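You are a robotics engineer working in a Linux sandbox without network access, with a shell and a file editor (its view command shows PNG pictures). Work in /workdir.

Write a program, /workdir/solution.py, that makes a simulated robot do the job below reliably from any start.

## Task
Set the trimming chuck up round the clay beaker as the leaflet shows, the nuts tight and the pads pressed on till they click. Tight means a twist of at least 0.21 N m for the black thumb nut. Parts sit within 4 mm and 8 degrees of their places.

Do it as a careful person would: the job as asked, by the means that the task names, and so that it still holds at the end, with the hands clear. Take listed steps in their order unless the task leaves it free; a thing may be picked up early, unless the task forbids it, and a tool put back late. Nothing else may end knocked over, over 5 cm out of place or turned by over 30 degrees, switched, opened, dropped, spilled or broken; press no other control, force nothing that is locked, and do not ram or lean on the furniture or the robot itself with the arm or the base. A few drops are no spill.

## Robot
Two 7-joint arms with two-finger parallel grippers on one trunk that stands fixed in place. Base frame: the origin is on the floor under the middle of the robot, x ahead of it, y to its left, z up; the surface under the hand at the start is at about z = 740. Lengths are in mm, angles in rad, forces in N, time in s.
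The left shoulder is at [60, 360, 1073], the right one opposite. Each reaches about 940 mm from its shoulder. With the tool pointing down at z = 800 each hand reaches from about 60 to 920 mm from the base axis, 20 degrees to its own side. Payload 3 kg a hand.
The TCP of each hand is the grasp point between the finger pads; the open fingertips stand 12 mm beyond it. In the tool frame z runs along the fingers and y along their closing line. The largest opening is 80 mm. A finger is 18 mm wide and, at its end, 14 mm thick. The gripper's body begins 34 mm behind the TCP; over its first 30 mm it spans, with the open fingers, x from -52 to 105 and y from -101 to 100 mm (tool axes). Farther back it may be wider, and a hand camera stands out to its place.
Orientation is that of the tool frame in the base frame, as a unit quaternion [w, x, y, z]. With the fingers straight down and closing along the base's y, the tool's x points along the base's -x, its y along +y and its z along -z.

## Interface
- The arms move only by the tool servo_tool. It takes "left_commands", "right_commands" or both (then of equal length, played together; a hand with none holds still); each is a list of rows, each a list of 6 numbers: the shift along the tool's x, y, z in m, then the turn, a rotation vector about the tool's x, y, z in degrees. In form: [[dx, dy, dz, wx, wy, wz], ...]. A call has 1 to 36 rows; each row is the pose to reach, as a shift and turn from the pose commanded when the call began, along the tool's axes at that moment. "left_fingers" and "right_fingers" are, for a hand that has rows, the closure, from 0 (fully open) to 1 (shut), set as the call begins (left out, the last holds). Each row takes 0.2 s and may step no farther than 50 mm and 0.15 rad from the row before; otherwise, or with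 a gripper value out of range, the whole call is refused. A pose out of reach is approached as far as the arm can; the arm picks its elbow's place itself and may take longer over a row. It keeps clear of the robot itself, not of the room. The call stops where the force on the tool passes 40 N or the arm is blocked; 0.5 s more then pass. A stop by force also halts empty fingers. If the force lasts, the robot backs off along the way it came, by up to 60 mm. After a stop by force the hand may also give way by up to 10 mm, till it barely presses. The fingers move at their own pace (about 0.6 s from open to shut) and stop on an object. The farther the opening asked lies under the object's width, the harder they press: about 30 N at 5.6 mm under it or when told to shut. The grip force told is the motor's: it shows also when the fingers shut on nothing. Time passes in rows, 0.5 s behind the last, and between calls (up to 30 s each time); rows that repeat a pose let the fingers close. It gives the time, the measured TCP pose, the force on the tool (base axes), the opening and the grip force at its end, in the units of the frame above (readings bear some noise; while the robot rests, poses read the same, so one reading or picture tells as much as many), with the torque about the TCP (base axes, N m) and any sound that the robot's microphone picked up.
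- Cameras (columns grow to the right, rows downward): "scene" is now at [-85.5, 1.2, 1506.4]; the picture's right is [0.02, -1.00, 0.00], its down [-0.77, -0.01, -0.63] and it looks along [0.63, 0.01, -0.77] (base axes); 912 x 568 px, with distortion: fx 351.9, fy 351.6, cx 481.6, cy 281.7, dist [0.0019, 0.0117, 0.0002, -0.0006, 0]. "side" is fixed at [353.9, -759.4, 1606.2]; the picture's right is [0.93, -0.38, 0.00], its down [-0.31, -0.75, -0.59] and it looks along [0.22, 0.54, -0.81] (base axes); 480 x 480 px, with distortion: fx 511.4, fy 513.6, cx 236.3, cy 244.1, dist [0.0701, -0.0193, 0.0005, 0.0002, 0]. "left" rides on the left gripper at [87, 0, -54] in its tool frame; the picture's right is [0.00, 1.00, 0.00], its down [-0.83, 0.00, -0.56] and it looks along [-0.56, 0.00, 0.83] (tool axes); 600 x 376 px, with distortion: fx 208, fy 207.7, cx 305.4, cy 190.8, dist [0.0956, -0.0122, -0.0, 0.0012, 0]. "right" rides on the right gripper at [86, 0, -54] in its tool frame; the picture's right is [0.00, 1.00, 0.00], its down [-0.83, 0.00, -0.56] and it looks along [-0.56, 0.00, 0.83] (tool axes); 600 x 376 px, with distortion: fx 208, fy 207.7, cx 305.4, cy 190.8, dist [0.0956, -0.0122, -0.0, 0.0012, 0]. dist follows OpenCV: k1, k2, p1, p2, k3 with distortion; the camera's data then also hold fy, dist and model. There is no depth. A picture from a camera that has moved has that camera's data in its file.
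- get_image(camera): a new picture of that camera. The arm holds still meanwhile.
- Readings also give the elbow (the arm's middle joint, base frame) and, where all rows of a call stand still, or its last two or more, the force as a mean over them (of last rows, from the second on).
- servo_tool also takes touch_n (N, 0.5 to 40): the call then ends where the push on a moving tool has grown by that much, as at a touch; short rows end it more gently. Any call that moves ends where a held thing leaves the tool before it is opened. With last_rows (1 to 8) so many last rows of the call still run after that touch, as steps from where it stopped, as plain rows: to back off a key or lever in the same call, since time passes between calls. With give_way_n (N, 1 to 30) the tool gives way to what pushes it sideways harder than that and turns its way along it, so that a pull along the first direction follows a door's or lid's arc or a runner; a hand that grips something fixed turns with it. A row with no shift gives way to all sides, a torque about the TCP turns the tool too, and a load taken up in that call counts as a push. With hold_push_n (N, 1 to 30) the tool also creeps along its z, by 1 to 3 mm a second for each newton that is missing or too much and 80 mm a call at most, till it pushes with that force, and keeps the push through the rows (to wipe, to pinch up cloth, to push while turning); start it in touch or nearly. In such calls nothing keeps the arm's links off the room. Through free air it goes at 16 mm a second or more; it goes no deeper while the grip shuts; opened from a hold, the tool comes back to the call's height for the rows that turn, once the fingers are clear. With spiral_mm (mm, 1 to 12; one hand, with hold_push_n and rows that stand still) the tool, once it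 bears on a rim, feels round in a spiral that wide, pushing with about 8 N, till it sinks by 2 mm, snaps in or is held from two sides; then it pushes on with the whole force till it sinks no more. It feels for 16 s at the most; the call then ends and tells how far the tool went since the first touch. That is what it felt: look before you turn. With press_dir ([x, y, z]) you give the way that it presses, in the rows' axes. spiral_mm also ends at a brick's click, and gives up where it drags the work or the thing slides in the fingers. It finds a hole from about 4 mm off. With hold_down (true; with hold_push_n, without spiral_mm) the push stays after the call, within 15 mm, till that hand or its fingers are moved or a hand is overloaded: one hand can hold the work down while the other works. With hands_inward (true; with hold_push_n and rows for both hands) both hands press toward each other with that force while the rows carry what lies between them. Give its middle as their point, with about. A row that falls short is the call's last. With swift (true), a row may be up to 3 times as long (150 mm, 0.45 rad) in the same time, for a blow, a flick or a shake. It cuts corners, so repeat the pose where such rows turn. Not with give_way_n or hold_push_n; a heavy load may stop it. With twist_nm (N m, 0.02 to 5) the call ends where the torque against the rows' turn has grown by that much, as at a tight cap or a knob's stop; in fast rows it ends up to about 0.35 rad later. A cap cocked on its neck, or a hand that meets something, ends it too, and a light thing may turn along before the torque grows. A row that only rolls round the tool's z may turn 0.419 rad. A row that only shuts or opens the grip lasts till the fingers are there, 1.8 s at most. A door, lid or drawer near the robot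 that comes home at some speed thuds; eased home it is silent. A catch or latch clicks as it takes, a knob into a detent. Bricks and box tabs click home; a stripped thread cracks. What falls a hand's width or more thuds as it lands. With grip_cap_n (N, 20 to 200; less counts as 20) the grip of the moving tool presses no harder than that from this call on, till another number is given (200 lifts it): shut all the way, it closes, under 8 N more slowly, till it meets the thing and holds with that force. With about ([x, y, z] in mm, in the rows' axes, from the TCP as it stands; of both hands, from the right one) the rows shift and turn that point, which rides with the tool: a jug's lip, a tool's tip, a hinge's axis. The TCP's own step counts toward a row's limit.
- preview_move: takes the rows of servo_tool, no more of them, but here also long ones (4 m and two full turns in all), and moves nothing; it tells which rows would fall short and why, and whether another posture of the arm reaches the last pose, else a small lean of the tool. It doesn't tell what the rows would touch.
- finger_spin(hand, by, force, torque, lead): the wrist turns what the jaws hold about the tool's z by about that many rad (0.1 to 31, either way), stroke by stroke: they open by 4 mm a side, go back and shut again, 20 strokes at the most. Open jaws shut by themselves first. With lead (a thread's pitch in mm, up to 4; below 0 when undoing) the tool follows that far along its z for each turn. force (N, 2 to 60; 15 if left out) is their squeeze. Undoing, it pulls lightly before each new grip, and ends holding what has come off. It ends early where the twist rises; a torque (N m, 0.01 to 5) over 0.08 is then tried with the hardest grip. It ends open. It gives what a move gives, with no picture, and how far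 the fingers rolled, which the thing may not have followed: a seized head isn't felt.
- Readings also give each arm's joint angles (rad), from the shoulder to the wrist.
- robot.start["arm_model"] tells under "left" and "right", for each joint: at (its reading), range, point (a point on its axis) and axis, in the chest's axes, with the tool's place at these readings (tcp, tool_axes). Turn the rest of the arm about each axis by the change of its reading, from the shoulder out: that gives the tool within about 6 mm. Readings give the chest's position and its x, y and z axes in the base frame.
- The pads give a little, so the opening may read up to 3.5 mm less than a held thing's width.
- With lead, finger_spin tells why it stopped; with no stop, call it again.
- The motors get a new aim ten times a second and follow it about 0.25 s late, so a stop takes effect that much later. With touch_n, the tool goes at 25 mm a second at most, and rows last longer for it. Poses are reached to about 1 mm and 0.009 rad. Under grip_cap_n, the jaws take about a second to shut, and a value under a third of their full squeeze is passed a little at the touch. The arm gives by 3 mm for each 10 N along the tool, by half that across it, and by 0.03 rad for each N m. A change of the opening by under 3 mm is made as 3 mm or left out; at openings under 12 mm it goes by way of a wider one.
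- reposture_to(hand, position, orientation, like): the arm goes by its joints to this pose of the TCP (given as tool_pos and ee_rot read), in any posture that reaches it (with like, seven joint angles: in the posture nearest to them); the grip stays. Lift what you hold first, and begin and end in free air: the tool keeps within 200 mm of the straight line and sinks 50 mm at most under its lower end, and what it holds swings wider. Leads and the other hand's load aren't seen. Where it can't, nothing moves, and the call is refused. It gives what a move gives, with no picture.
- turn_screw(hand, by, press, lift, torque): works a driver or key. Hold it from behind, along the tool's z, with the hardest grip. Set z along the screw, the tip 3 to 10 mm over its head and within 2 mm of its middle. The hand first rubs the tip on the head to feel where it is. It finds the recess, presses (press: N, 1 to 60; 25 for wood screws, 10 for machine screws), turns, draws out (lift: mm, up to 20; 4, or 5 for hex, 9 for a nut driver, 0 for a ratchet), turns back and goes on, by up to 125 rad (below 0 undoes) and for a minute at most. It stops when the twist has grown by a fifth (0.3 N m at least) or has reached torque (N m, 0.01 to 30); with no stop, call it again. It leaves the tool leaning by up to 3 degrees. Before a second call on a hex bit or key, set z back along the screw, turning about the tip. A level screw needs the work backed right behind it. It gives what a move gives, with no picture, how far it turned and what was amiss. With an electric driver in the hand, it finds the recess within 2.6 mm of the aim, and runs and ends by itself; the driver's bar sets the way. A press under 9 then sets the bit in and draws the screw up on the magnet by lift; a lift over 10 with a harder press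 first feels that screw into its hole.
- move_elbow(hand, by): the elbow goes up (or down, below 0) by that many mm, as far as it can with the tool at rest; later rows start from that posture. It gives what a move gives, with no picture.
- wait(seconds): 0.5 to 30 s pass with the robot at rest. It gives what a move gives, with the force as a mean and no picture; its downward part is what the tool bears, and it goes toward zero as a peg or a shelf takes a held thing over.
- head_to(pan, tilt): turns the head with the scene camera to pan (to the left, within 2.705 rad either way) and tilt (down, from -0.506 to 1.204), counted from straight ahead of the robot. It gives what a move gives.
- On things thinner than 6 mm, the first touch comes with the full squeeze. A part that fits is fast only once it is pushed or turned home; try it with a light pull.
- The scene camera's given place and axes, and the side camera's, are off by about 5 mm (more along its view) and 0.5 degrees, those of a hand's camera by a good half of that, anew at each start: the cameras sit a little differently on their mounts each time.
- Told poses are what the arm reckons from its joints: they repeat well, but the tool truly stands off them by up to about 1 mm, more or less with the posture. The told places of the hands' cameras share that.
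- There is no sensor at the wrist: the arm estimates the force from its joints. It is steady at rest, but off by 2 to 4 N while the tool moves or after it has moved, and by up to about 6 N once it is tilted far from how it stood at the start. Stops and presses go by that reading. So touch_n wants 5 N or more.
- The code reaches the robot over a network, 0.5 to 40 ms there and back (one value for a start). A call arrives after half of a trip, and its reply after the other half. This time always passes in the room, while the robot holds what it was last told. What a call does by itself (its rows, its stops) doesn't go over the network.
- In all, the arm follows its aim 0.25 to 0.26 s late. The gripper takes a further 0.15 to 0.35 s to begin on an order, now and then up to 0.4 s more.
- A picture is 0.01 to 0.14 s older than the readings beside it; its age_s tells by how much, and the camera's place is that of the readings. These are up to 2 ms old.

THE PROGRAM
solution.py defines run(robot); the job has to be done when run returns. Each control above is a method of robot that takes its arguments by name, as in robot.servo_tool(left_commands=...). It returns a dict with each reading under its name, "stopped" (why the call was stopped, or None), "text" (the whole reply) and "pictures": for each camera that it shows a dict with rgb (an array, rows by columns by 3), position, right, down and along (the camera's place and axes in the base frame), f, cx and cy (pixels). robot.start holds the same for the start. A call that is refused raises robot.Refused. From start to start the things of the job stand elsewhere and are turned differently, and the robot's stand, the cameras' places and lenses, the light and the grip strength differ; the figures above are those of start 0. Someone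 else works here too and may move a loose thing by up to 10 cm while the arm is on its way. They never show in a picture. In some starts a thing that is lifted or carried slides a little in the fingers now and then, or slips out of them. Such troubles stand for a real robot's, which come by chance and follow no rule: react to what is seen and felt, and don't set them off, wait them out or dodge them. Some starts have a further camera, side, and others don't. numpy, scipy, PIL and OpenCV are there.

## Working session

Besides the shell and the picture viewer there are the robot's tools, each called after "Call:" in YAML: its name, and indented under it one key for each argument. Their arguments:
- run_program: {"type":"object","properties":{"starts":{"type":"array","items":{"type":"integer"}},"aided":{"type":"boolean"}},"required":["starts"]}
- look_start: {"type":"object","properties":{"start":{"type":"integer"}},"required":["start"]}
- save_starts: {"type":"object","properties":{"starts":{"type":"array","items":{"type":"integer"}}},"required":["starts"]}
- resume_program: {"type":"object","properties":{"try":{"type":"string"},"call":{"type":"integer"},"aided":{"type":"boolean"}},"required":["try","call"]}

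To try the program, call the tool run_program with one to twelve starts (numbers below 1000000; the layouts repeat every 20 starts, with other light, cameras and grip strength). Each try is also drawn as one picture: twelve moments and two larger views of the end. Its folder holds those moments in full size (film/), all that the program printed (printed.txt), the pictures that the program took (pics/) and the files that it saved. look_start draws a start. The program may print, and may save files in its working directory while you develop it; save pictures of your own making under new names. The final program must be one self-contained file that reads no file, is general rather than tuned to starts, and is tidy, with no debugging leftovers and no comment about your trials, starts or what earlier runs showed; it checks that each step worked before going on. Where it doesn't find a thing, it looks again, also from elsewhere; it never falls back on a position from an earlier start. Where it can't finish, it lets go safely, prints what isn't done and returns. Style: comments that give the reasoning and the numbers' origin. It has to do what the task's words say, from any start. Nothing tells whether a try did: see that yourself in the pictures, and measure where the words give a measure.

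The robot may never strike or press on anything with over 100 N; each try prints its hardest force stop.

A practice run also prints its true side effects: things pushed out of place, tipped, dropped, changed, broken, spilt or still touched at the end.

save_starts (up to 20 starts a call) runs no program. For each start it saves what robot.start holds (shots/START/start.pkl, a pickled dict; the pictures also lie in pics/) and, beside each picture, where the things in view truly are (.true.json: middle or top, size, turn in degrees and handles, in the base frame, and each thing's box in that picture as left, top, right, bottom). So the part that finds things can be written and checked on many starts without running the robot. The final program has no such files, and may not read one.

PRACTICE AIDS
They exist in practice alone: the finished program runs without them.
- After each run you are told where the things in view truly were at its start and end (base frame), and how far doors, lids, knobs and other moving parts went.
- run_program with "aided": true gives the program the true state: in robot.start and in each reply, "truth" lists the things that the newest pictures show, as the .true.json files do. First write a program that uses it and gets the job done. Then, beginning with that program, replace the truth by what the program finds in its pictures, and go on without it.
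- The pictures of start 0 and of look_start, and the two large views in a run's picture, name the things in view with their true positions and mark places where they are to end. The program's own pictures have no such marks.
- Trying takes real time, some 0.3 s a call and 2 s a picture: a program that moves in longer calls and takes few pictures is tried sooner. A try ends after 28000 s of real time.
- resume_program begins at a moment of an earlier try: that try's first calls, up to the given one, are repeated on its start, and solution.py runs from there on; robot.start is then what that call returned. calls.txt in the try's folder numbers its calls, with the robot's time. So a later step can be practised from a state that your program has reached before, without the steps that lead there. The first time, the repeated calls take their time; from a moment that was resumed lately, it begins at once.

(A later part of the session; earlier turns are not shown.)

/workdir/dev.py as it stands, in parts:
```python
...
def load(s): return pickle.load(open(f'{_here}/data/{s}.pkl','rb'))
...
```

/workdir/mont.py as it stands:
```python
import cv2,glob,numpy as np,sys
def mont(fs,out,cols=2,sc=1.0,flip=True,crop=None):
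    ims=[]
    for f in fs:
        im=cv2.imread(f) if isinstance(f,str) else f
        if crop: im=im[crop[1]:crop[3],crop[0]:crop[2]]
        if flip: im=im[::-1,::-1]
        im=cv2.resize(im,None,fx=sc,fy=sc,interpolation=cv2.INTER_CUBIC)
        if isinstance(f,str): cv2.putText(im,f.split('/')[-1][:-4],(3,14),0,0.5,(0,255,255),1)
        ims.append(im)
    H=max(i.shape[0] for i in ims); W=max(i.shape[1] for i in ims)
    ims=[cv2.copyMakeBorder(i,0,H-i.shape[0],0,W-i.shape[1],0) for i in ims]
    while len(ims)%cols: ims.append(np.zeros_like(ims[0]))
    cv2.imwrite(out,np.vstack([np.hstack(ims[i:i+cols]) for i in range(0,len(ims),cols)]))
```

```bash
cd /workdir && cat dev.py ba.py shp.py
```

```text
import glob,pickle,sys,time
import numpy as np
np.set_printoptions(precision=2,suppress=True,linewidth=160)
import os
_here=os.path.dirname(os.path.abspath(__file__))
for _f in sorted(glob.glob(_here+'/src/*.py')): exec(compile(open(_f).read(),_f,'exec'))
from mont import mont
def load(s): return pickle.load(open(f'{_here}/data/{s}.pkl','rb'))
def qpose(p,q): return pose(p,Rotation.from_quat([q[1],q[2],q[3],q[0]]).as_matrix())
def draw(view,bodies,others=(),sc=4,pad=12,gamma=0.8,box=None):
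    uvs=[view.project(to_world(b.frame,b.shape.edges()[view.visible_edges(b,others),:3])) for b in bodies]
    a=np.vstack(uvs)
    if len(a)==0: a=view.centre[None]
    lo=np.maximum(a.min(0)-pad,0).astype(int); hi=np.minimum(a.max(0)+pad,view.size).astype(int)
    if box is not None: lo,hi=np.array(box[:2]),np.array(box[2:])
    im=(255*(view.rgb[lo[1]:hi[1],lo[0]:hi[0],::-1]/255)**gamma).astype(np.uint8)
    if sc<0: sc=-sc/max(hi-lo)
    im=cv2.resize(im,None,fx=sc,fy=sc,interpolation=cv2.INTER_CUBIC)
    for uv in uvs:
        for p in (uv-lo+0.5)*sc-0.5: cv2.circle(im,tuple(np.round(p*8).astype(int)),5,(0,255,0),-1,cv2.LINE_AA,3)
    return im[::-1,::-1].copy()
# bundle adjustment of plate + fingers over all starts, with shape parameters
from dev import *
def plate_shape(p):
    s=[Lathe([(0,-p['th']),(p['R'],-p['th']),(p['R'],0),(0,0)]),Lathe([(0,0),(4,0),(4,p['pin']-1),(3,p['pin']),(0,p['pin'])])]
    for a in (0,120,240):
        F=pose(rotation=turn(Z,a))
        s.append(Lathe([(0,0),(p['sr'],0),(p['sr'],p['stud']-1),(p['sr']-1,p['stud']),(0,p['stud'])],at=to_world(F,(p['rs'],0,0))))
        for g in (1,-1): s.append(Block((p['r0'],g*p['y0'],0),(p['r1'],g*p['y1'],p['rh']),F))
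    return Shape(*s,spacing=3)
PP=dict(th=11.5,R=120,pin=30.2,sr=4,stud=44.5,rs=94.5,r0=46,r1=110.5,y0=15.4,y1=18.2,rh=4.5)
class Lines:
    def __init__(s,ls):
        s.ls=ls; s.low=np.zeros(3); s.high=np.ones(3)
    def edges(s,sp,f): return np.vstack([edge_samples(np.linspace(a,b,10),unit(np.array(b,float)-a),X,X,CREASE) for a,b in s.ls])
def finger_lines(p,w):
    ls=[]
    for g in (1,-1):
        y=lambda t:g*(w/2+t)
        ls+=[((p['x'],y(1.5),p['tip']),(p['x'],y(12),p['tip'])),((-p['x'],y(3),p['back']),(-p['x'],y(7),p['back'])),
             ((p['x'],y(p['t']),-2.5),(p['x'],y(p['t']),10.5)),((-7,y(p['t2']),p['back']),(7,y(p['t2']),p['back'])),
             ((p['x'],y(p['o']),-2.5),(p['x'],y(p['o2']),10.5))]
    return Lines(ls).edges(0,0)
FP=dict(x=9,tip=12,back=-4.5,t=9.4,t2=8,o=14.3,o2=14.2)
NOM=pose((86.3,0,-53.7),np.array([[0,-0.827,-0.562],[1,0,0],[0,-0.562,0.827]])); NOM[:3,:3]=Rotation.from_matrix(NOM[:3,:3]).as_matrix()
def fingers(w):
    s=[]
    for g in (1,-1):
        s+=[Block((-9,g*w/2,-7),(9,g*(w/2+14),12)),Block((-10,g*(w/2+8),-20),(10,g*(w/2+22),-7)),Block((-11,g*(w/2+12),-36),(11,g*(w/2+27),-20))]
    return Shape(*s)
def setup(s,h):
    d=load(s); L=[e for e in d['log'] if e['cam']==h]
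    ms=[inverse(qpose(e['pos'],e['rot']))@told_camera(e['pic']) for e in L]
    M=pose(np.mean([m[:3,3] for m in ms],0),Rotation.from_matrix([m[:3,:3] for m in ms]).mean().as_matrix())
    V=[]
    for e in L:
        v=View(e['pic']); v.tool=v.frame@inverse(M); v.w=e['opening']; v.tag=e['tag']; v.extra=e['extra']; v.screens=[Body(fingers(v.w),v.tool)]; V.append(v)
    return d,V,M
if __name__=='__main__':
    S=[]
    for s in range(20):
        for h in ('left','right'):
            d,V,M=setup(s,h); c=d['truth'][0]['centre']
            S.append(dict(s=s,h=h,V=[v for v in V if v.tag in('plate','survey')],M=M.copy(),M0=M,P=pose((c[0],c[1],780)),P0=pose((c[0],c[1],780))))
    pk=[k for k in PP if k!='R']; fk=[k for k in FP if k not in()]
    for it,reach in enumerate((9,7,5,4,3,3,2,1.5,1.2,1,1,1)):
        sh=plate_shape(PP); E=sh.edges(); dE=[(plate_shape({**PP,k:PP[k]+0.002}).edges()[:,:3]-E[:,:3])/0.002 for k in pk]
        n=len(pk)+len(fk); H=np.eye(n)/3**2; g=np.zeros(n); res=[];resf=[]
        for q in S:
            rows=[];off=[];cl=[]
            for v in q['V']:
                v.frame=v.tool@q['M']; Rt=v.tool[:3,:3]
                i=v.visible_edges(Body(sh,q['P'])); P,G,o,c=v.edge_marks(q['P'],E[i],reach)
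                m=-motion_rows(P,G,v.eye); m=np.c_[m[:,:3]@Rt,m[:,3:]@Rt]
                rows.append(np.c_[m,motion_rows(P,G,q['P'][:3,3]),np.array([np.sum(G*(e[i]@q['P'][:3,:3].T),1) for e in dE]).T,np.zeros((len(P),len(fk)))]); off.append(o);cl.append(c); res.append(o)
                if it>=5:
                    F=finger_lines(FP,v.w); dF=[(finger_lines({**FP,k:FP[k]+0.01},v.w)[:,:3]-F[:,:3])/0.01 for k in fk]
                    P,G,o,c=v.edge_marks(v.tool,F,reach*(1.3 if it<8 else 1))
                    m=-motion_rows(P,G,v.eye); m=np.c_[m[:,:3]@Rt,m[:,3:]@Rt]
                    rows.append(np.c_[m,np.zeros((len(P),6+len(pk))),np.array([np.sum(G*(e@Rt.T),1) for e in dF]).T]); off.append(o);cl.append(c*(0.1 if it<7 else 1)); resf.append(o)
            A=np.vstack(rows);o=np.concatenate(off);c=np.concatenate(cl)
            K=np.diag(1/np.array([3,3,3,.25,.25,.25,5,5,.03 if it<9 else 3,.1,.1,1])**2)
            st=np.r_[q['M'][:3,3]-q['M0'][:3,3],turn_vector(q['M'][:3,:3]@q['M0'][:3,:3].T),q['P'][:3,3]-q['P0'][:3,3],turn_vector(q['P'][:3,:3])]
            m,_=robust_solve(A[:,:12],o,c,reach,K,st); r=o-A[:,:12]@m
            w=c/(1+(r/(0.6*reach))**2)**2/1.44; B=A[:,12:]; AA=A[:,:12]
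            Hi=np.linalg.inv((AA.T*w)@AA+K); C=(AA.T*w)@B
            H+=(B.T*w)@B-C.T@Hi@C; g+=(B.T*w)@r-C.T@Hi@((AA.T*w)@r-K@(st+m))
            q['m']=m; q['J']=Hi@C; q['st']=st
        dp=np.linalg.solve(H,g) if it>=2 else np.zeros(n)
        for q in S:
            m=q['m']-q['J']@dp; q['M']=moved(q['M'],m[:6],q['M'][:3,3]); q['P']=moved(q['P'],m[6:],q['P'][:3,3])
        for k,x in zip(pk+fk,dp): (PP if k in pk else FP)[k]+=x
        print(it,np.median(abs(np.concatenate(res))).round(2),np.median(abs(np.concatenate(resf))).round(2) if resf else '',flush=True)
    print({k:round(float(v),2) for k,v in {**PP,**FP}.items()})
    st=np.array([q['st'] for q in S]); print('mean L',st[::2].mean(0),'\nmean R',st[1::2].mean(0),'\nstd',st.std(0),'\nmax',abs(st).max(0))
    print('resf',np.median(np.array(resf).reshape(-1,10,10),axis=(0,2)),np.median(abs(np.array(resf)).reshape(-1,10,10),axis=(0,2)))
    pickle.dump({(q['s'],q['h']):(q['M'],q['P']) for q in S},open('data/mounts.pkl','wb'))
    print('finger worst',np.sort(np.median(abs(np.array(resf)).reshape(40,-1),axis=1)).round(2))
    q=S[5]; v=q['V'][2]; a=draw(v,[Body(sh,q['P'])],sc=2.3)
    v=q['V'][3]; im=cv2.resize(v.rgb[230:330,200:410,::-1],None,fx=4,fy=4,interpolation=cv2.INTER_CUBIC)
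    for p in (v.project(to_world(v.tool,finger_lines(FP,v.w)[:,:3]))-(200,230)+.5)*4: cv2.circle(im,tuple(p.astype(int)),1,(0,255,0),-1)
    mont([a,im[::-1,::-1].copy()],'tmp/a.png',2,1,False)
from ba import *
MO=pickle.load(open('data/mounts.pkl','rb'))
def views(s,h):
    d,V,M=setup(s,h)
    for v in V: v.frame=v.tool@MO[s,h][0]
    return d,V
L=lambda *o:Shape(Lathe(o))
DEF={
'mat':(dict(R=29,h=12,r=5.5),lambda p:L((p['r'],0),(p['R'],0),(p['R'],p['h']),(p['r'],p['h']))),
'cone':(dict(R0=21.5,R=22.5,k=9,t=14.5,h=38,r=5),lambda p:L((p['r'],0),(p['R0'],0),(p['R'],p['k']),(p['t'],p['h']),(p['r'],p['h']))),
'beaker':(dict(R0=28,R=28,k=77,t=21,h=88,r=16,i=24.5),lambda p:L((p['i'],0),(p['R0'],0),(p['R'],p['k']),(p['t'],p['h']),(p['r'],p['h']),(p['r'],p['h']-4),(0,p['h']-4),(0,76),(p['i']-4,76))),
'spinner':(dict(R=14.5,k=18,t=12.5,h=20,r=8),lambda p:L((0,0),(p['R'],0),(p['R'],p['k']),(p['t'],p['h']),(p['r'],p['h']),(p['r']-1.5,p['h']-2),(0,p['h']-2))),
'nut':(dict(H=8.5,k=6,R=14.7,h=17,r=4,f=14),lambda p:L((p['r'],0),(p['H'],0),(p['H'],p['k']),(p['R'],p['k']),(p['R'],p['h']),(p['r']+3,p['h']),(p['r'],p['f']))),
'pad':(dict(b=10,kb=2,R=11.5,k=23,t=9,h=26,r=5.5),lambda p:L((p['r'],0),(p['b'],0),(p['R'],p['kb']),(p['R'],p['k']),(p['t'],p['h']),(0,p['h']),(0,16),(p['r'],16))),
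'washer':(dict(R=12,h=4,r=5),lambda p:L((p['r'],0),(p['R'],0),(p['R'],p['h']),(p['r'],p['h']))),
'post':(dict(R=5,h=70,t=4),lambda p:L((0,24),(p['R'],24),(p['R'],p['h']-1.2),(p['t'],p['h']),(0,p['h']))),
'jaw':(dict(l=40.5,w=14,h=18,a=-26,ra=5.7,b=22,rb=4.8),lambda p:Shape(Block((-p['l'],-p['w'],0),(p['l'],p['w'],p['h']),bores=((p['a'],p['ra']),(p['b'],p['rb']))))),
}
def collect(kind):
    S=[]
    for s in range(20):
        h='right' if kind in('nut','pad','washer','post') else 'left'
        d,V=views(s,h)
        for t in d['truth']:
            if t['name'].endswith(kind) and t['tilt']==0:
                vs=[v for v in V if v.extra is not None and np.hypot(*(v.extra-t['centre'])[:2])<15]
                if vs: S.append(dict(s=s,V=vs,T0=pose((*t['centre'][:2],t['foot_top_z'][0]),turn(Z,t['yaw'] if kind=='jaw' else 0))))
    for q in S: q['T']=q['T0'].copy()
    return S
def fitshape(kind,S,P,f,sig=(3,3,.3,.1,.1,2)):
    ks=list(P)
    for it,reach in enumerate((3,3,2.5,2,1.5,1.2,1,1)):
        sh=f(P); E=sh.edges(); dE=[(f({**P,k:P[k]+1e-6}).edges()[:,:3]-E[:,:3])/1e-6 for k in ks]
        H=np.eye(len(ks))/.5**2; g=np.zeros(len(ks)); res=[]
        for q in S:
            rows=[];off=[];cl=[]; c0=to_world(q['T'],sh.middle)
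            for v in q['V']:
                i=v.visible_edges(Body(sh,q['T'])); Pt,G,o,c=v.edge_marks(q['T'],E[i],reach)
                rows.append(np.c_[motion_rows(Pt,G,c0),np.array([np.sum(G*(e[i]@q['T'][:3,:3].T),1) for e in dE]).T]); off.append(o);cl.append(c)
            A=np.vstack(rows);o=np.concatenate(off);c=np.concatenate(cl); res.append(o)
            K=np.diag(1/np.array(sig)**2); st=np.r_[q['T'][:3,3]-q['T0'][:3,3],turn_vector(q['T'][:3,:3]@q['T0'][:3,:3].T)]
            m,_=robust_solve(A[:,:6],o,c,reach,K,st); r=o-A[:,:6]@m
            w=c/(1+(r/(0.7*reach))**2)**2/1.44; B=A[:,6:]; AA=A[:,:6]
            Hi=np.linalg.inv((AA.T*w)@AA+K); C=(AA.T*w)@B
            H+=(B.T*w)@B-C.T@Hi@C; g+=(B.T*w)@r-C.T@Hi@((AA.T*w)@r-K@(st+m)); q['m']=m;q['J']=Hi@C;q['st']=st;q['c0']=c0
        dp=np.linalg.solve(H,g)*(it>0)
        for q in S: q['T']=moved(q['T'],q['m']-q['J']@dp,q['c0'])
        for k,x in zip(ks,dp): P[k]+=x
    st=np.array([q['st'] for q in S])
    print(kind,len(S),{k:round(float(v),2) for k,v in P.items()},'res',np.median(abs(np.concatenate(res))).round(2),st.mean(0)[:3],st.std(0)[:3],flush=True)
    return f(P)
if __name__=='__main__':
    ims=[]
    for kind in sys.argv[1:] or DEF:
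        S=collect(kind); sh=fitshape(kind,S,*DEF[kind])
        q=[q for q in S if q['s'] in(6,12,2,18)]
        for x in (q[0],q[-1]): ims.append(draw(x['V'][0],[Body(sh,x['T'])],sc=-260,pad=5))
    mont(ims,'tmp/a.png',6,1,False)
```

```bash
cd /workdir && cat collect.py lib0.py col.py mont.py
```

```text
import numpy as np, cv2, pickle
from scipy.spatial.transform import Rotation as Rot
DOWN=np.array([[-1.,0,0],[0,1,0],[0,0,-1]])
def Rz(a): return Rot.from_rotvec([0,0,np.radians(a)]).as_matrix()
def Ry(a): return Rot.from_rotvec([0,np.radians(a),0]).as_matrix()
def Rx(a): return Rot.from_rotvec([np.radians(a),0,0]).as_matrix()
def quat2R(q): return Rot.from_quat([q[1],q[2],q[3],q[0]]).as_matrix()
class Bot:
    def __init__(s,robot):
        s.r=robot; s.last=robot.start
    def pose(s,h):
        return np.array(s.last[h+'_tool_pos'],float),quat2R(s.last[h+'_ee_rot'])
    def move(s,h,p,R=None,fingers=None,step=40,rstep=0.13,**kw):
        p0,R0=s.pose(h)
        if R is None: R=R0
        d=R0.T@(np.array(p,float)-p0); w=Rot.from_matrix(R0.T@R).as_rotvec()
        n=max(1,int(np.ceil(max(np.linalg.norm(d)/step,np.linalg.norm(w)/rstep))))
        rows=[list(d*k/n/1000)+list(np.degrees(w)*k/n) for k in range(1,n+1)]
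        a={h+'_commands':rows}
        if fingers is not None: a[h+'_fingers']=fingers
        s.last=s.r.servo_tool(**a,**kw)
        p1,R1=s.pose(h)
        print(h,'to',np.round(p,1),'at',p1,'rot err',np.round(np.degrees(Rot.from_matrix(R.T@R1).magnitude()),2),s.last['stopped'],list(s.last.get('pictures',{})), s.last[h+'_joint angles'])
        return s.last
    def cam_to(s,h,cp,R):
        return s.move(h,np.array(cp)-R@np.array([87,0,-54.]),R)
    def pic(s,c):
        r=s.r.get_image(camera=c); return r['pictures'][c]
import json
SH={'left':np.array([60,360.]),'right':np.array([60,-360.])}
def az(h,p): d=np.array(p[:2])-SH[h]; return np.degrees(np.arctan2(d[1],d[0]))
def onz(pic,uv,z):
    K=np.array([[pic['f'],0,pic['cx']],[0,pic['fy'],pic['cy']],[0,0,1]])
    n=cv2.undistortPoints(np.array(uv,float).reshape(-1,1,2),K,np.array(pic['dist']))[:,0]
    d=np.c_[n,np.ones(len(n))]@np.array([pic['right'],pic['down'],pic['along']])
    return pic['position']+d*((z-pic['position'][2])/d[:,2])[:,None]
def blobs(pic,kind,c):
    im=cv2.GaussianBlur(pic['rgb'],(0,0),1).astype(float)+5
    v,u=np.mgrid[:376,:600]
    P=onz(pic,np.c_[u.ravel(),v.ravel()],762).reshape(376,600,3)
    ok=(P[...,0]>c[0]-215)&(P[...,0]<c[0]+170)&(abs(P[...,1]-c[1]+200)<300)&(v<235)&(np.hypot(P[...,0]-c[0],P[...,1]-c[1])>130)
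    med=np.median(im[ok],axis=0); l=np.log(im/med)
    m=(l[...,0]-l[...,1]>0.55) if kind=='pad' else ((l[...,0]<-0.45)&(l[...,2]-l[...,0]>0.2))
    m=cv2.morphologyEx((m&ok).astype(np.uint8),cv2.MORPH_CLOSE,np.ones((3,3)))
    m=cv2.morphologyEx(m,cv2.MORPH_OPEN,np.ones((7,7)))
    n,lab,st,ce=cv2.connectedComponentsWithStats(m)
    o=[i for i in np.argsort(-st[:,4]) if i and 70<st[i,4]<1500]
    return [onz(pic,ce[i],762)[0] for i in o[:4]]
def run(robot):
    import builtins
    b=Bot(robot); log=[]
    P=builtins.print; globals()['print']=lambda *a:None
    def shot(h,tag,extra=None):
        p=b.pic(h); L=b.last
        log.append(dict(cam=h,tag=tag,extra=extra,pic=p,pos=L.get(h+'_tool_pos'),rot=L.get(h+'_ee_rot'),opening=L.get(h+'_opening'),q=L.get(h+'_joint angles')))
        return p
    T=robot.start['truth']; c=np.array(T[0]['centre'])
    park={'left':[330,480,1050],'right':[330,-480,1050]}
    for h in park: b.move(h,park[h],DOWN)
    shot('scene','scene')
    beaker=np.array([t['centre'] for t in T if 'beaker' in t['name']][0])
    for h,s in (('left',1),('right',-1)):
        sps=[]
        for dx,dy in ((-60,380),(-100,170)):
            b.cam_to(h,[c[0]+dx,c[1]+s*dy,1030],Ry(20)@DOWN); sps.append(shot(h,'survey'))
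        for dx,dy,yaw,f in ((0,20,0,0),(-10,-10,-70*s,0.5),(-10,0,40*s,0.9)):
            p=np.array([c[0]+dx,c[1]+s*dy,890])
            b.move(h,p,Rz(yaw)@DOWN,fingers=f); b.move(h,p,Rz(yaw)@DOWN); shot(h,'plate')
        if h=='left':
            items=[(t['name'],np.array(t['centre'])) for t in T if any(k in t['name'] for k in('jaw','mat','cone','beaker','spinner'))]
        else:
            items=[]
            for k in ('pad','nut'):
                for sp in sps:
                    for p in blobs(sp,k,c):
                        if all(np.hypot(*(p-q)[:2])>28 for _,q in items): items.append((k,p))
            items+=[(t['name'],np.array(t['centre'])) for t in T if ('washer' in t['name'] or 'post' in t['name'])][2:4]
        items.sort(key=lambda i:s*i[1][1])
        for n,p in items:
            z=890 if np.hypot(*(p-beaker)[:2])<130 else 850
            a=az(h,p); d=p[:2]-SH[h]; r=np.hypot(*d); xy=SH[h]+d/r*min(r,770)
            cur=b.pose(h)[0]
            b.move(h,[*xy,890],Rz(a+35)@DOWN,fingers=0)
            b.move(h,[*xy,z],Rz(a+35)@DOWN); shot(h,n,p)
            b.move(h,[*xy,z],Rz(a-35)@DOWN); shot(h,n,p)
            b.move(h,[*xy,890],Rz(a-20)@DOWN)
        b.move(h,[400,s*300,1000],DOWN); b.move(h,park[h],DOWN)
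    pickle.dump(dict(log=log,truth=T,start={k:v for k,v in robot.start.items() if k!='pictures'}),open('data.pkl','wb'))
import numpy as np, cv2, pickle
from scipy.spatial.transform import Rotation as Rot
DOWN=np.array([[-1.,0,0],[0,1,0],[0,0,-1]])
def Rz(a): return Rot.from_rotvec([0,0,np.radians(a)]).as_matrix()
def Ry(a): return Rot.from_rotvec([0,np.radians(a),0]).as_matrix()
def Rx(a): return Rot.from_rotvec([np.radians(a),0,0]).as_matrix()
def quat2R(q): return Rot.from_quat([q[1],q[2],q[3],q[0]]).as_matrix()
class Bot:
    def __init__(s,robot):
        s.r=robot; s.last=robot.start
    def pose(s,h):
        return np.array(s.last[h+'_tool_pos'],float),quat2R(s.last[h+'_ee_rot'])
    def move(s,h,p,R=None,fingers=None,step=40,rstep=0.13,**kw):
        p0,R0=s.pose(h)
        if R is None: R=R0
        d=R0.T@(np.array(p,float)-p0); w=Rot.from_matrix(R0.T@R).as_rotvec()
        n=max(1,int(np.ceil(max(np.linalg.norm(d)/step,np.linalg.norm(w)/rstep))))
        rows=[list(d*k/n/1000)+list(np.degrees(w)*k/n) for k in range(1,n+1)]
        a={h+'_commands':rows}
        if fingers is not None: a[h+'_fingers']=fingers
        s.last=s.r.servo_tool(**a,**kw)
        p1,R1=s.pose(h)
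        print(h,'to',np.round(p,1),'at',p1,'rot err',np.round(np.degrees(Rot.from_matrix(R.T@R1).magnitude()),2),s.last['stopped'],list(s.last.get('pictures',{})), s.last[h+'_joint angles'])
        return s.last
    def cam_to(s,h,cp,R):
        return s.move(h,np.array(cp)-R@np.array([87,0,-54.]),R)
    def pic(s,c):
        r=s.r.get_image(camera=c); return r['pictures'][c]
from shp import *
import collections
SHP={k:f(p) for k,(p,f) in DEF.items()}
def hull(v,b,er=2):
    uv=v.project(to_world(b.frame,b.shape.edges(True)[:,:3])); m=np.zeros(v.rgb.shape[:2],np.uint8)
    if not v.contains(uv).all(): return None
    cv2.fillConvexPoly(m,cv2.convexHull(uv.astype(np.int32)),1); return m
pts=collections.defaultdict(list)
for s in range(20):
  for h in('left','right'):
    d,V=views(s,h); P=MO[s,h][1]
    v=[v for v in V if v.tag=='plate'][0]; g=np.mgrid[-70:70:5,-70:70:5].reshape(2,-1).T
    W=np.median(sample(v.rgb.astype(np.float32),v.project(to_world(P,np.c_[g,0*g[:,0]]))),0); W=W/W[1]
    for v in V:
        if v.tag!='survey': continue
        im=cv2.GaussianBlur(v.rgb.astype(np.float32),(0,0),1.0)/W; l=np.log(im+6)
        uu=np.stack(np.meshgrid(np.arange(600),np.arange(376)),-1); Q=v.on_level(uu,752)-P[:3,3]
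        area=(Q[...,0]>-200)&(Q[...,0]<130)&(abs(Q[...,1])<470)&(uu[...,1]<235)
        ref=np.median(l[area][:,1]); F=np.dstack([l[...,0]-l[...,1],l[...,1]-l[...,2],l[...,1]-ref])
        used=np.hypot(Q[...,0],Q[...,1])<165
        for t in d['truth'][1:]:
            k=t['name'].split()[-1]
            if t['tilt']: used|=np.hypot(*(Q+P[:3,3]-t['centre'])[...,:2].T).T<90; continue
            b=Body(SHP[k],pose((*t['centre'][:2],t['foot_top_z'][0]),turn(Z,t['yaw']))); m=hull(v,b)
            if m is None: used|=np.hypot(*(Q+P[:3,3]-t['centre'])[...,:2].T).T<90; continue
            used|=cv2.dilate(m,np.ones((9,9)))>0
            m=(cv2.erode(m,np.ones((3,3) if k in('post','washer') else (5,5)))>0)&(uu[...,1]<235)
            if m.sum()>20: x=F[m]; pts[k].append(x[np.random.randint(len(x),size=100)])
        if h=='left':
            for k,m in(('board',area&~used&(abs(Q[...,1])<350)&(Q[...,0]>-165)),('table',area&~used&((Q[...,1]>400)|(Q[...,0]<-192)))):
                x=F[m]
                if len(x): pts[k].append(x[np.random.randint(len(x),size=100)])
for k,x in pts.items():
    a=np.vstack(x); m=np.array([np.median(y,0) for y in x])
    print(f'{k:8s}','px5/50/95',*[np.percentile(a[:,i],[5,50,95]) for i in range(3)],'| obj min/max',*[np.percentile(m[:,i],[0,100]) for i in range(3)])
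# fixtures
ims=[]
for s,h,z,xr,yr in((6,'right',752,(100,420),(-220,280)),(6,'left',752,(-440,-100),(-220,280)),(6,'right',776,(140,360),(-20,140))):
    d,V=views(s,h); P=MO[s,h][1]; v=V[0 if z==752 else 1]
    xs=np.arange(*xr,0.6 if z==752 else .3); ys=np.arange(yr[1],yr[0],-.6 if z==752 else -.3); A,B=np.meshgrid(xs,ys)
    im=sample(v.rgb,v.project(np.stack([P[0,3]+B,P[1,3]-A,0*A+z],-1)))[...,::-1].copy(); st=xs[1]-xs[0]
    for x in range(xr[0]//20*20+20,xr[1],20): c=int((x-xr[0])/st); im[:,c]=im[:,c]*.7+(0,70,0); cv2.putText(im,str(x),(c-10,10),0,.3,(0,255,255))
    for y in range(yr[0]//20*20+20,yr[1],20): c=int((yr[1]-y)/st); im[c]=im[c]*.7+(0,70,0); cv2.putText(im,str(y),(0,c),0,.3,(0,255,255))
    ims.append(im)
cv2.imwrite('tmp/a.png',np.hstack([cv2.copyMakeBorder(i,0,840-i.shape[0],0,0,0) for i in ims]))
import cv2,glob,numpy as np,sys
def mont(fs,out,cols=2,sc=1.0,flip=True,crop=None):
    ims=[]
    for f in fs:
        im=cv2.imread(f) if isinstance(f,str) else f
        if crop: im=im[crop[1]:crop[3],crop[0]:crop[2]]
        if flip: im=im[::-1,::-1]
        im=cv2.resize(im,None,fx=sc,fy=sc,interpolation=cv2.INTER_CUBIC)
        if isinstance(f,str): cv2.putText(im,f.split('/')[-1][:-4],(3,14),0,0.5,(0,255,255),1)
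        ims.append(im)
    H=max(i.shape[0] for i in ims); W=max(i.shape[1] for i in ims)
    ims=[cv2.copyMakeBorder(i,0,H-i.shape[0],0,W-i.shape[1],0) for i in ims]
    while len(ims)%cols: ims.append(np.zeros_like(ims[0]))
    cv2.imwrite(out,np.vstack([np.hstack(ims[i:i+cols]) for i in range(0,len(ims),cols)]))
```

View /workdir/start0/pics/000_scene.png

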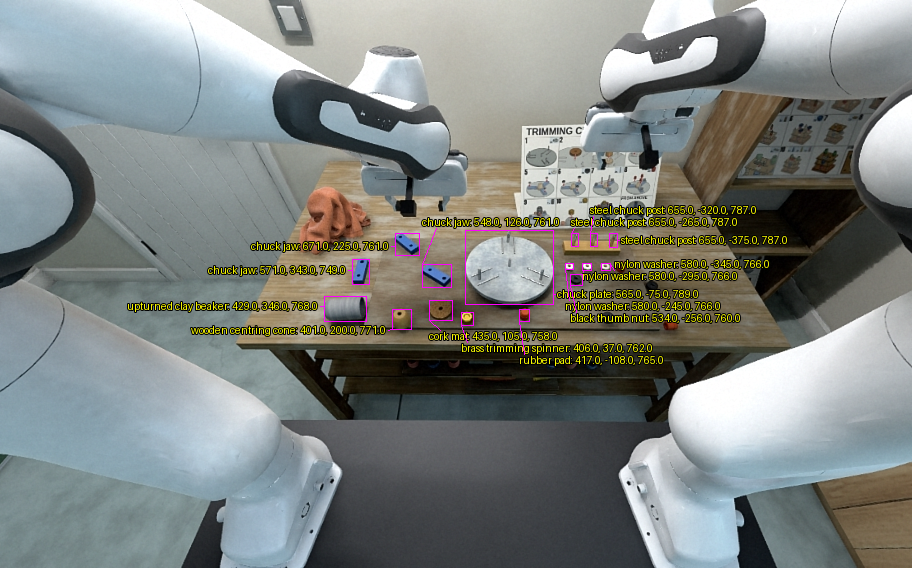

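View /workdir/tmp/a.png

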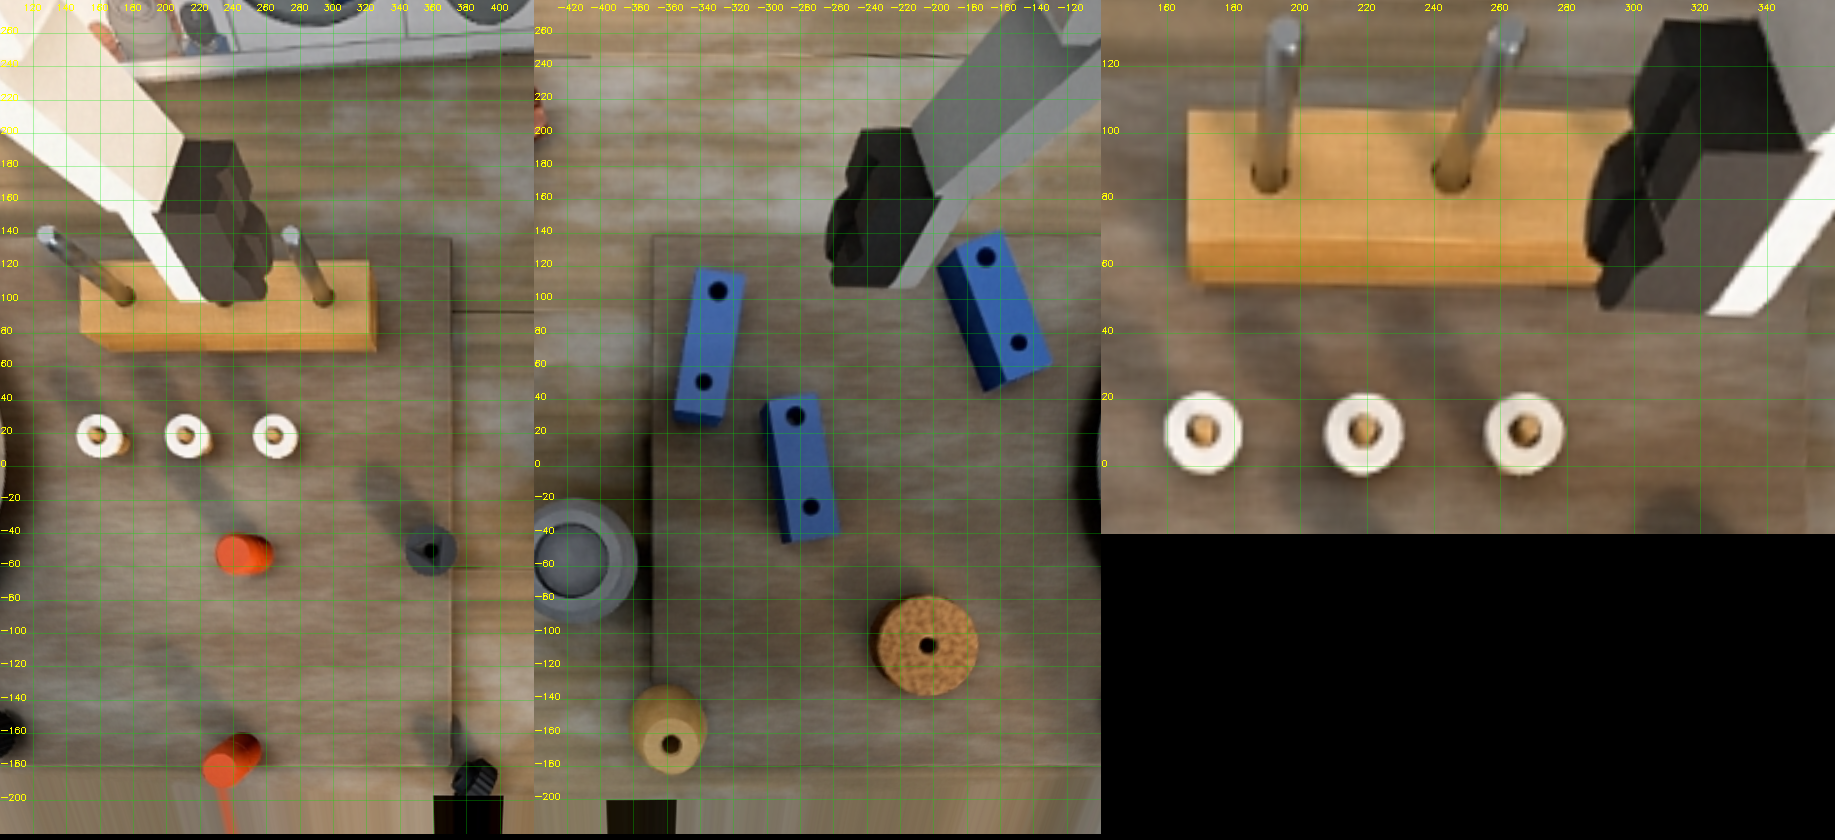

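```bash
cd /workdir
export OMP_NUM_THREADS=1; python - <<'E'
from dev import *
d=load(0); s=d['start']; print([k for k in s]); m=s['arm_model']['right']
for k,v in m.items(): print(k,np.array(v).tolist())
for s in range(20):
    T=load(s)['truth']; print(s,T[0]['centre'][:2],[(t['name'].split()[-1],t['tilt']) for t in T if t['tilt']])
E
sed -n 1,12p runs/006_start*/calls.txt | cut -c1-200 | head -12
```

```text
['stopped', 'text', 't', 'left_tool_pos', 'left_ee_rot', 'left_force', 'left_torque', 'left_opening', 'left_gripper_force', 'left_joint angles', 'left_elbow', 'right_tool_pos', 'right_ee_rot', 'right_force', 'right_torque', 'right_opening', 'right_gripper_force', 'right_joint angles', 'right_elbow', 'chest position', 'chest axes', 'head pan, tilt', 'truth', 'arm_model']
at [0.08151, -0.07086, 0.03299, 2.1122, 0.00262, 1.09973, 0.11327]
range [[-2.86234, 2.86234], [-1.72788, 1.72788], [-2.86234, 2.86234], [0.10472, 3.03687], [-2.86234, 2.86234], [-0.57596, 3.12414], [-3.64774, 2.07694]]
point [[60.0, -360.0, 0.0], [60.0, -360.0, 0.0], [37.7, -361.8, 315.2], [119.5, -352.4, 321.0], [496.7, -309.3, 220.4], [496.7, -309.3, 220.4], [584.2, -299.3, 113.5]]
axis [[0.0, 0.0, 1.0], [-0.0814, 0.9967, 0.0], [-0.0705, -0.0058, 0.9975], [-0.1142, 0.9935, -0.0023], [0.8856, 0.1007, -0.4534], [-0.1131, 0.9936, -0.0001], [0.0005, 0.0, -1.0]]
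slides [False, False, False, False, False, False, False]
tcp [584.2, -299.3, 13.5]
tool_axes [[-1.0, -0.0001, -0.0005], [-0.0001, 1.0, 0.0], [0.0005, 0.0, -1.0]]
0 [565.0, -75.0] [('beaker', 90)]
1 [715.0, 25.0] [('jaw', 18)]
2 [615.0, 25.0] []
3 [665.0, 25.0] [('mat', 19)]
4 [615.0, -25.0] []
5 [515.0, -25.0] []
6 [715.0, -25.0] []
7 [715.0, -75.0] [('beaker', 90)]
8 [615.0, 75.0] [('beaker', 90)]
9 [515.0, 25.0] [('mat', 22)]
10 [665.0, 25.0] [('mat', 26), ('beaker', 90)]
11 [615.0, 75.0] []
12 [515.0, -25.0] [('jaw', 9), ('cone', 20)]
13 [615.0, -75.0] [('jaw', 24), ('mat', 21), ('beaker', 89)]
14 [615.0, 25.0] []
15 [615.0, -75.0] [('jaw', 9)]
16 [565.0, -75.0] [('mat', 26)]
17 [715.0, -25.0] [('jaw', 18), ('jaw', 14), ('mat', 24)]
18 [565.0, 75.0] [('jaw', 9), ('cone', 21)]
19 [665.0, 75.0] [('jaw', 18)]
1 2.5 s servo_tool
2 5.4 s servo_tool
3 5.4 s get_image
4 8.1 s servo_tool
5 8.1 s get_image
6 10.5 s servo_tool
7 10.5 s get_image
8 12.2 s servo_tool
9 13.6 s servo_tool
10 13.6 s get_image
11 16.1 s servo_tool
12 16.8 s servo_tool
```

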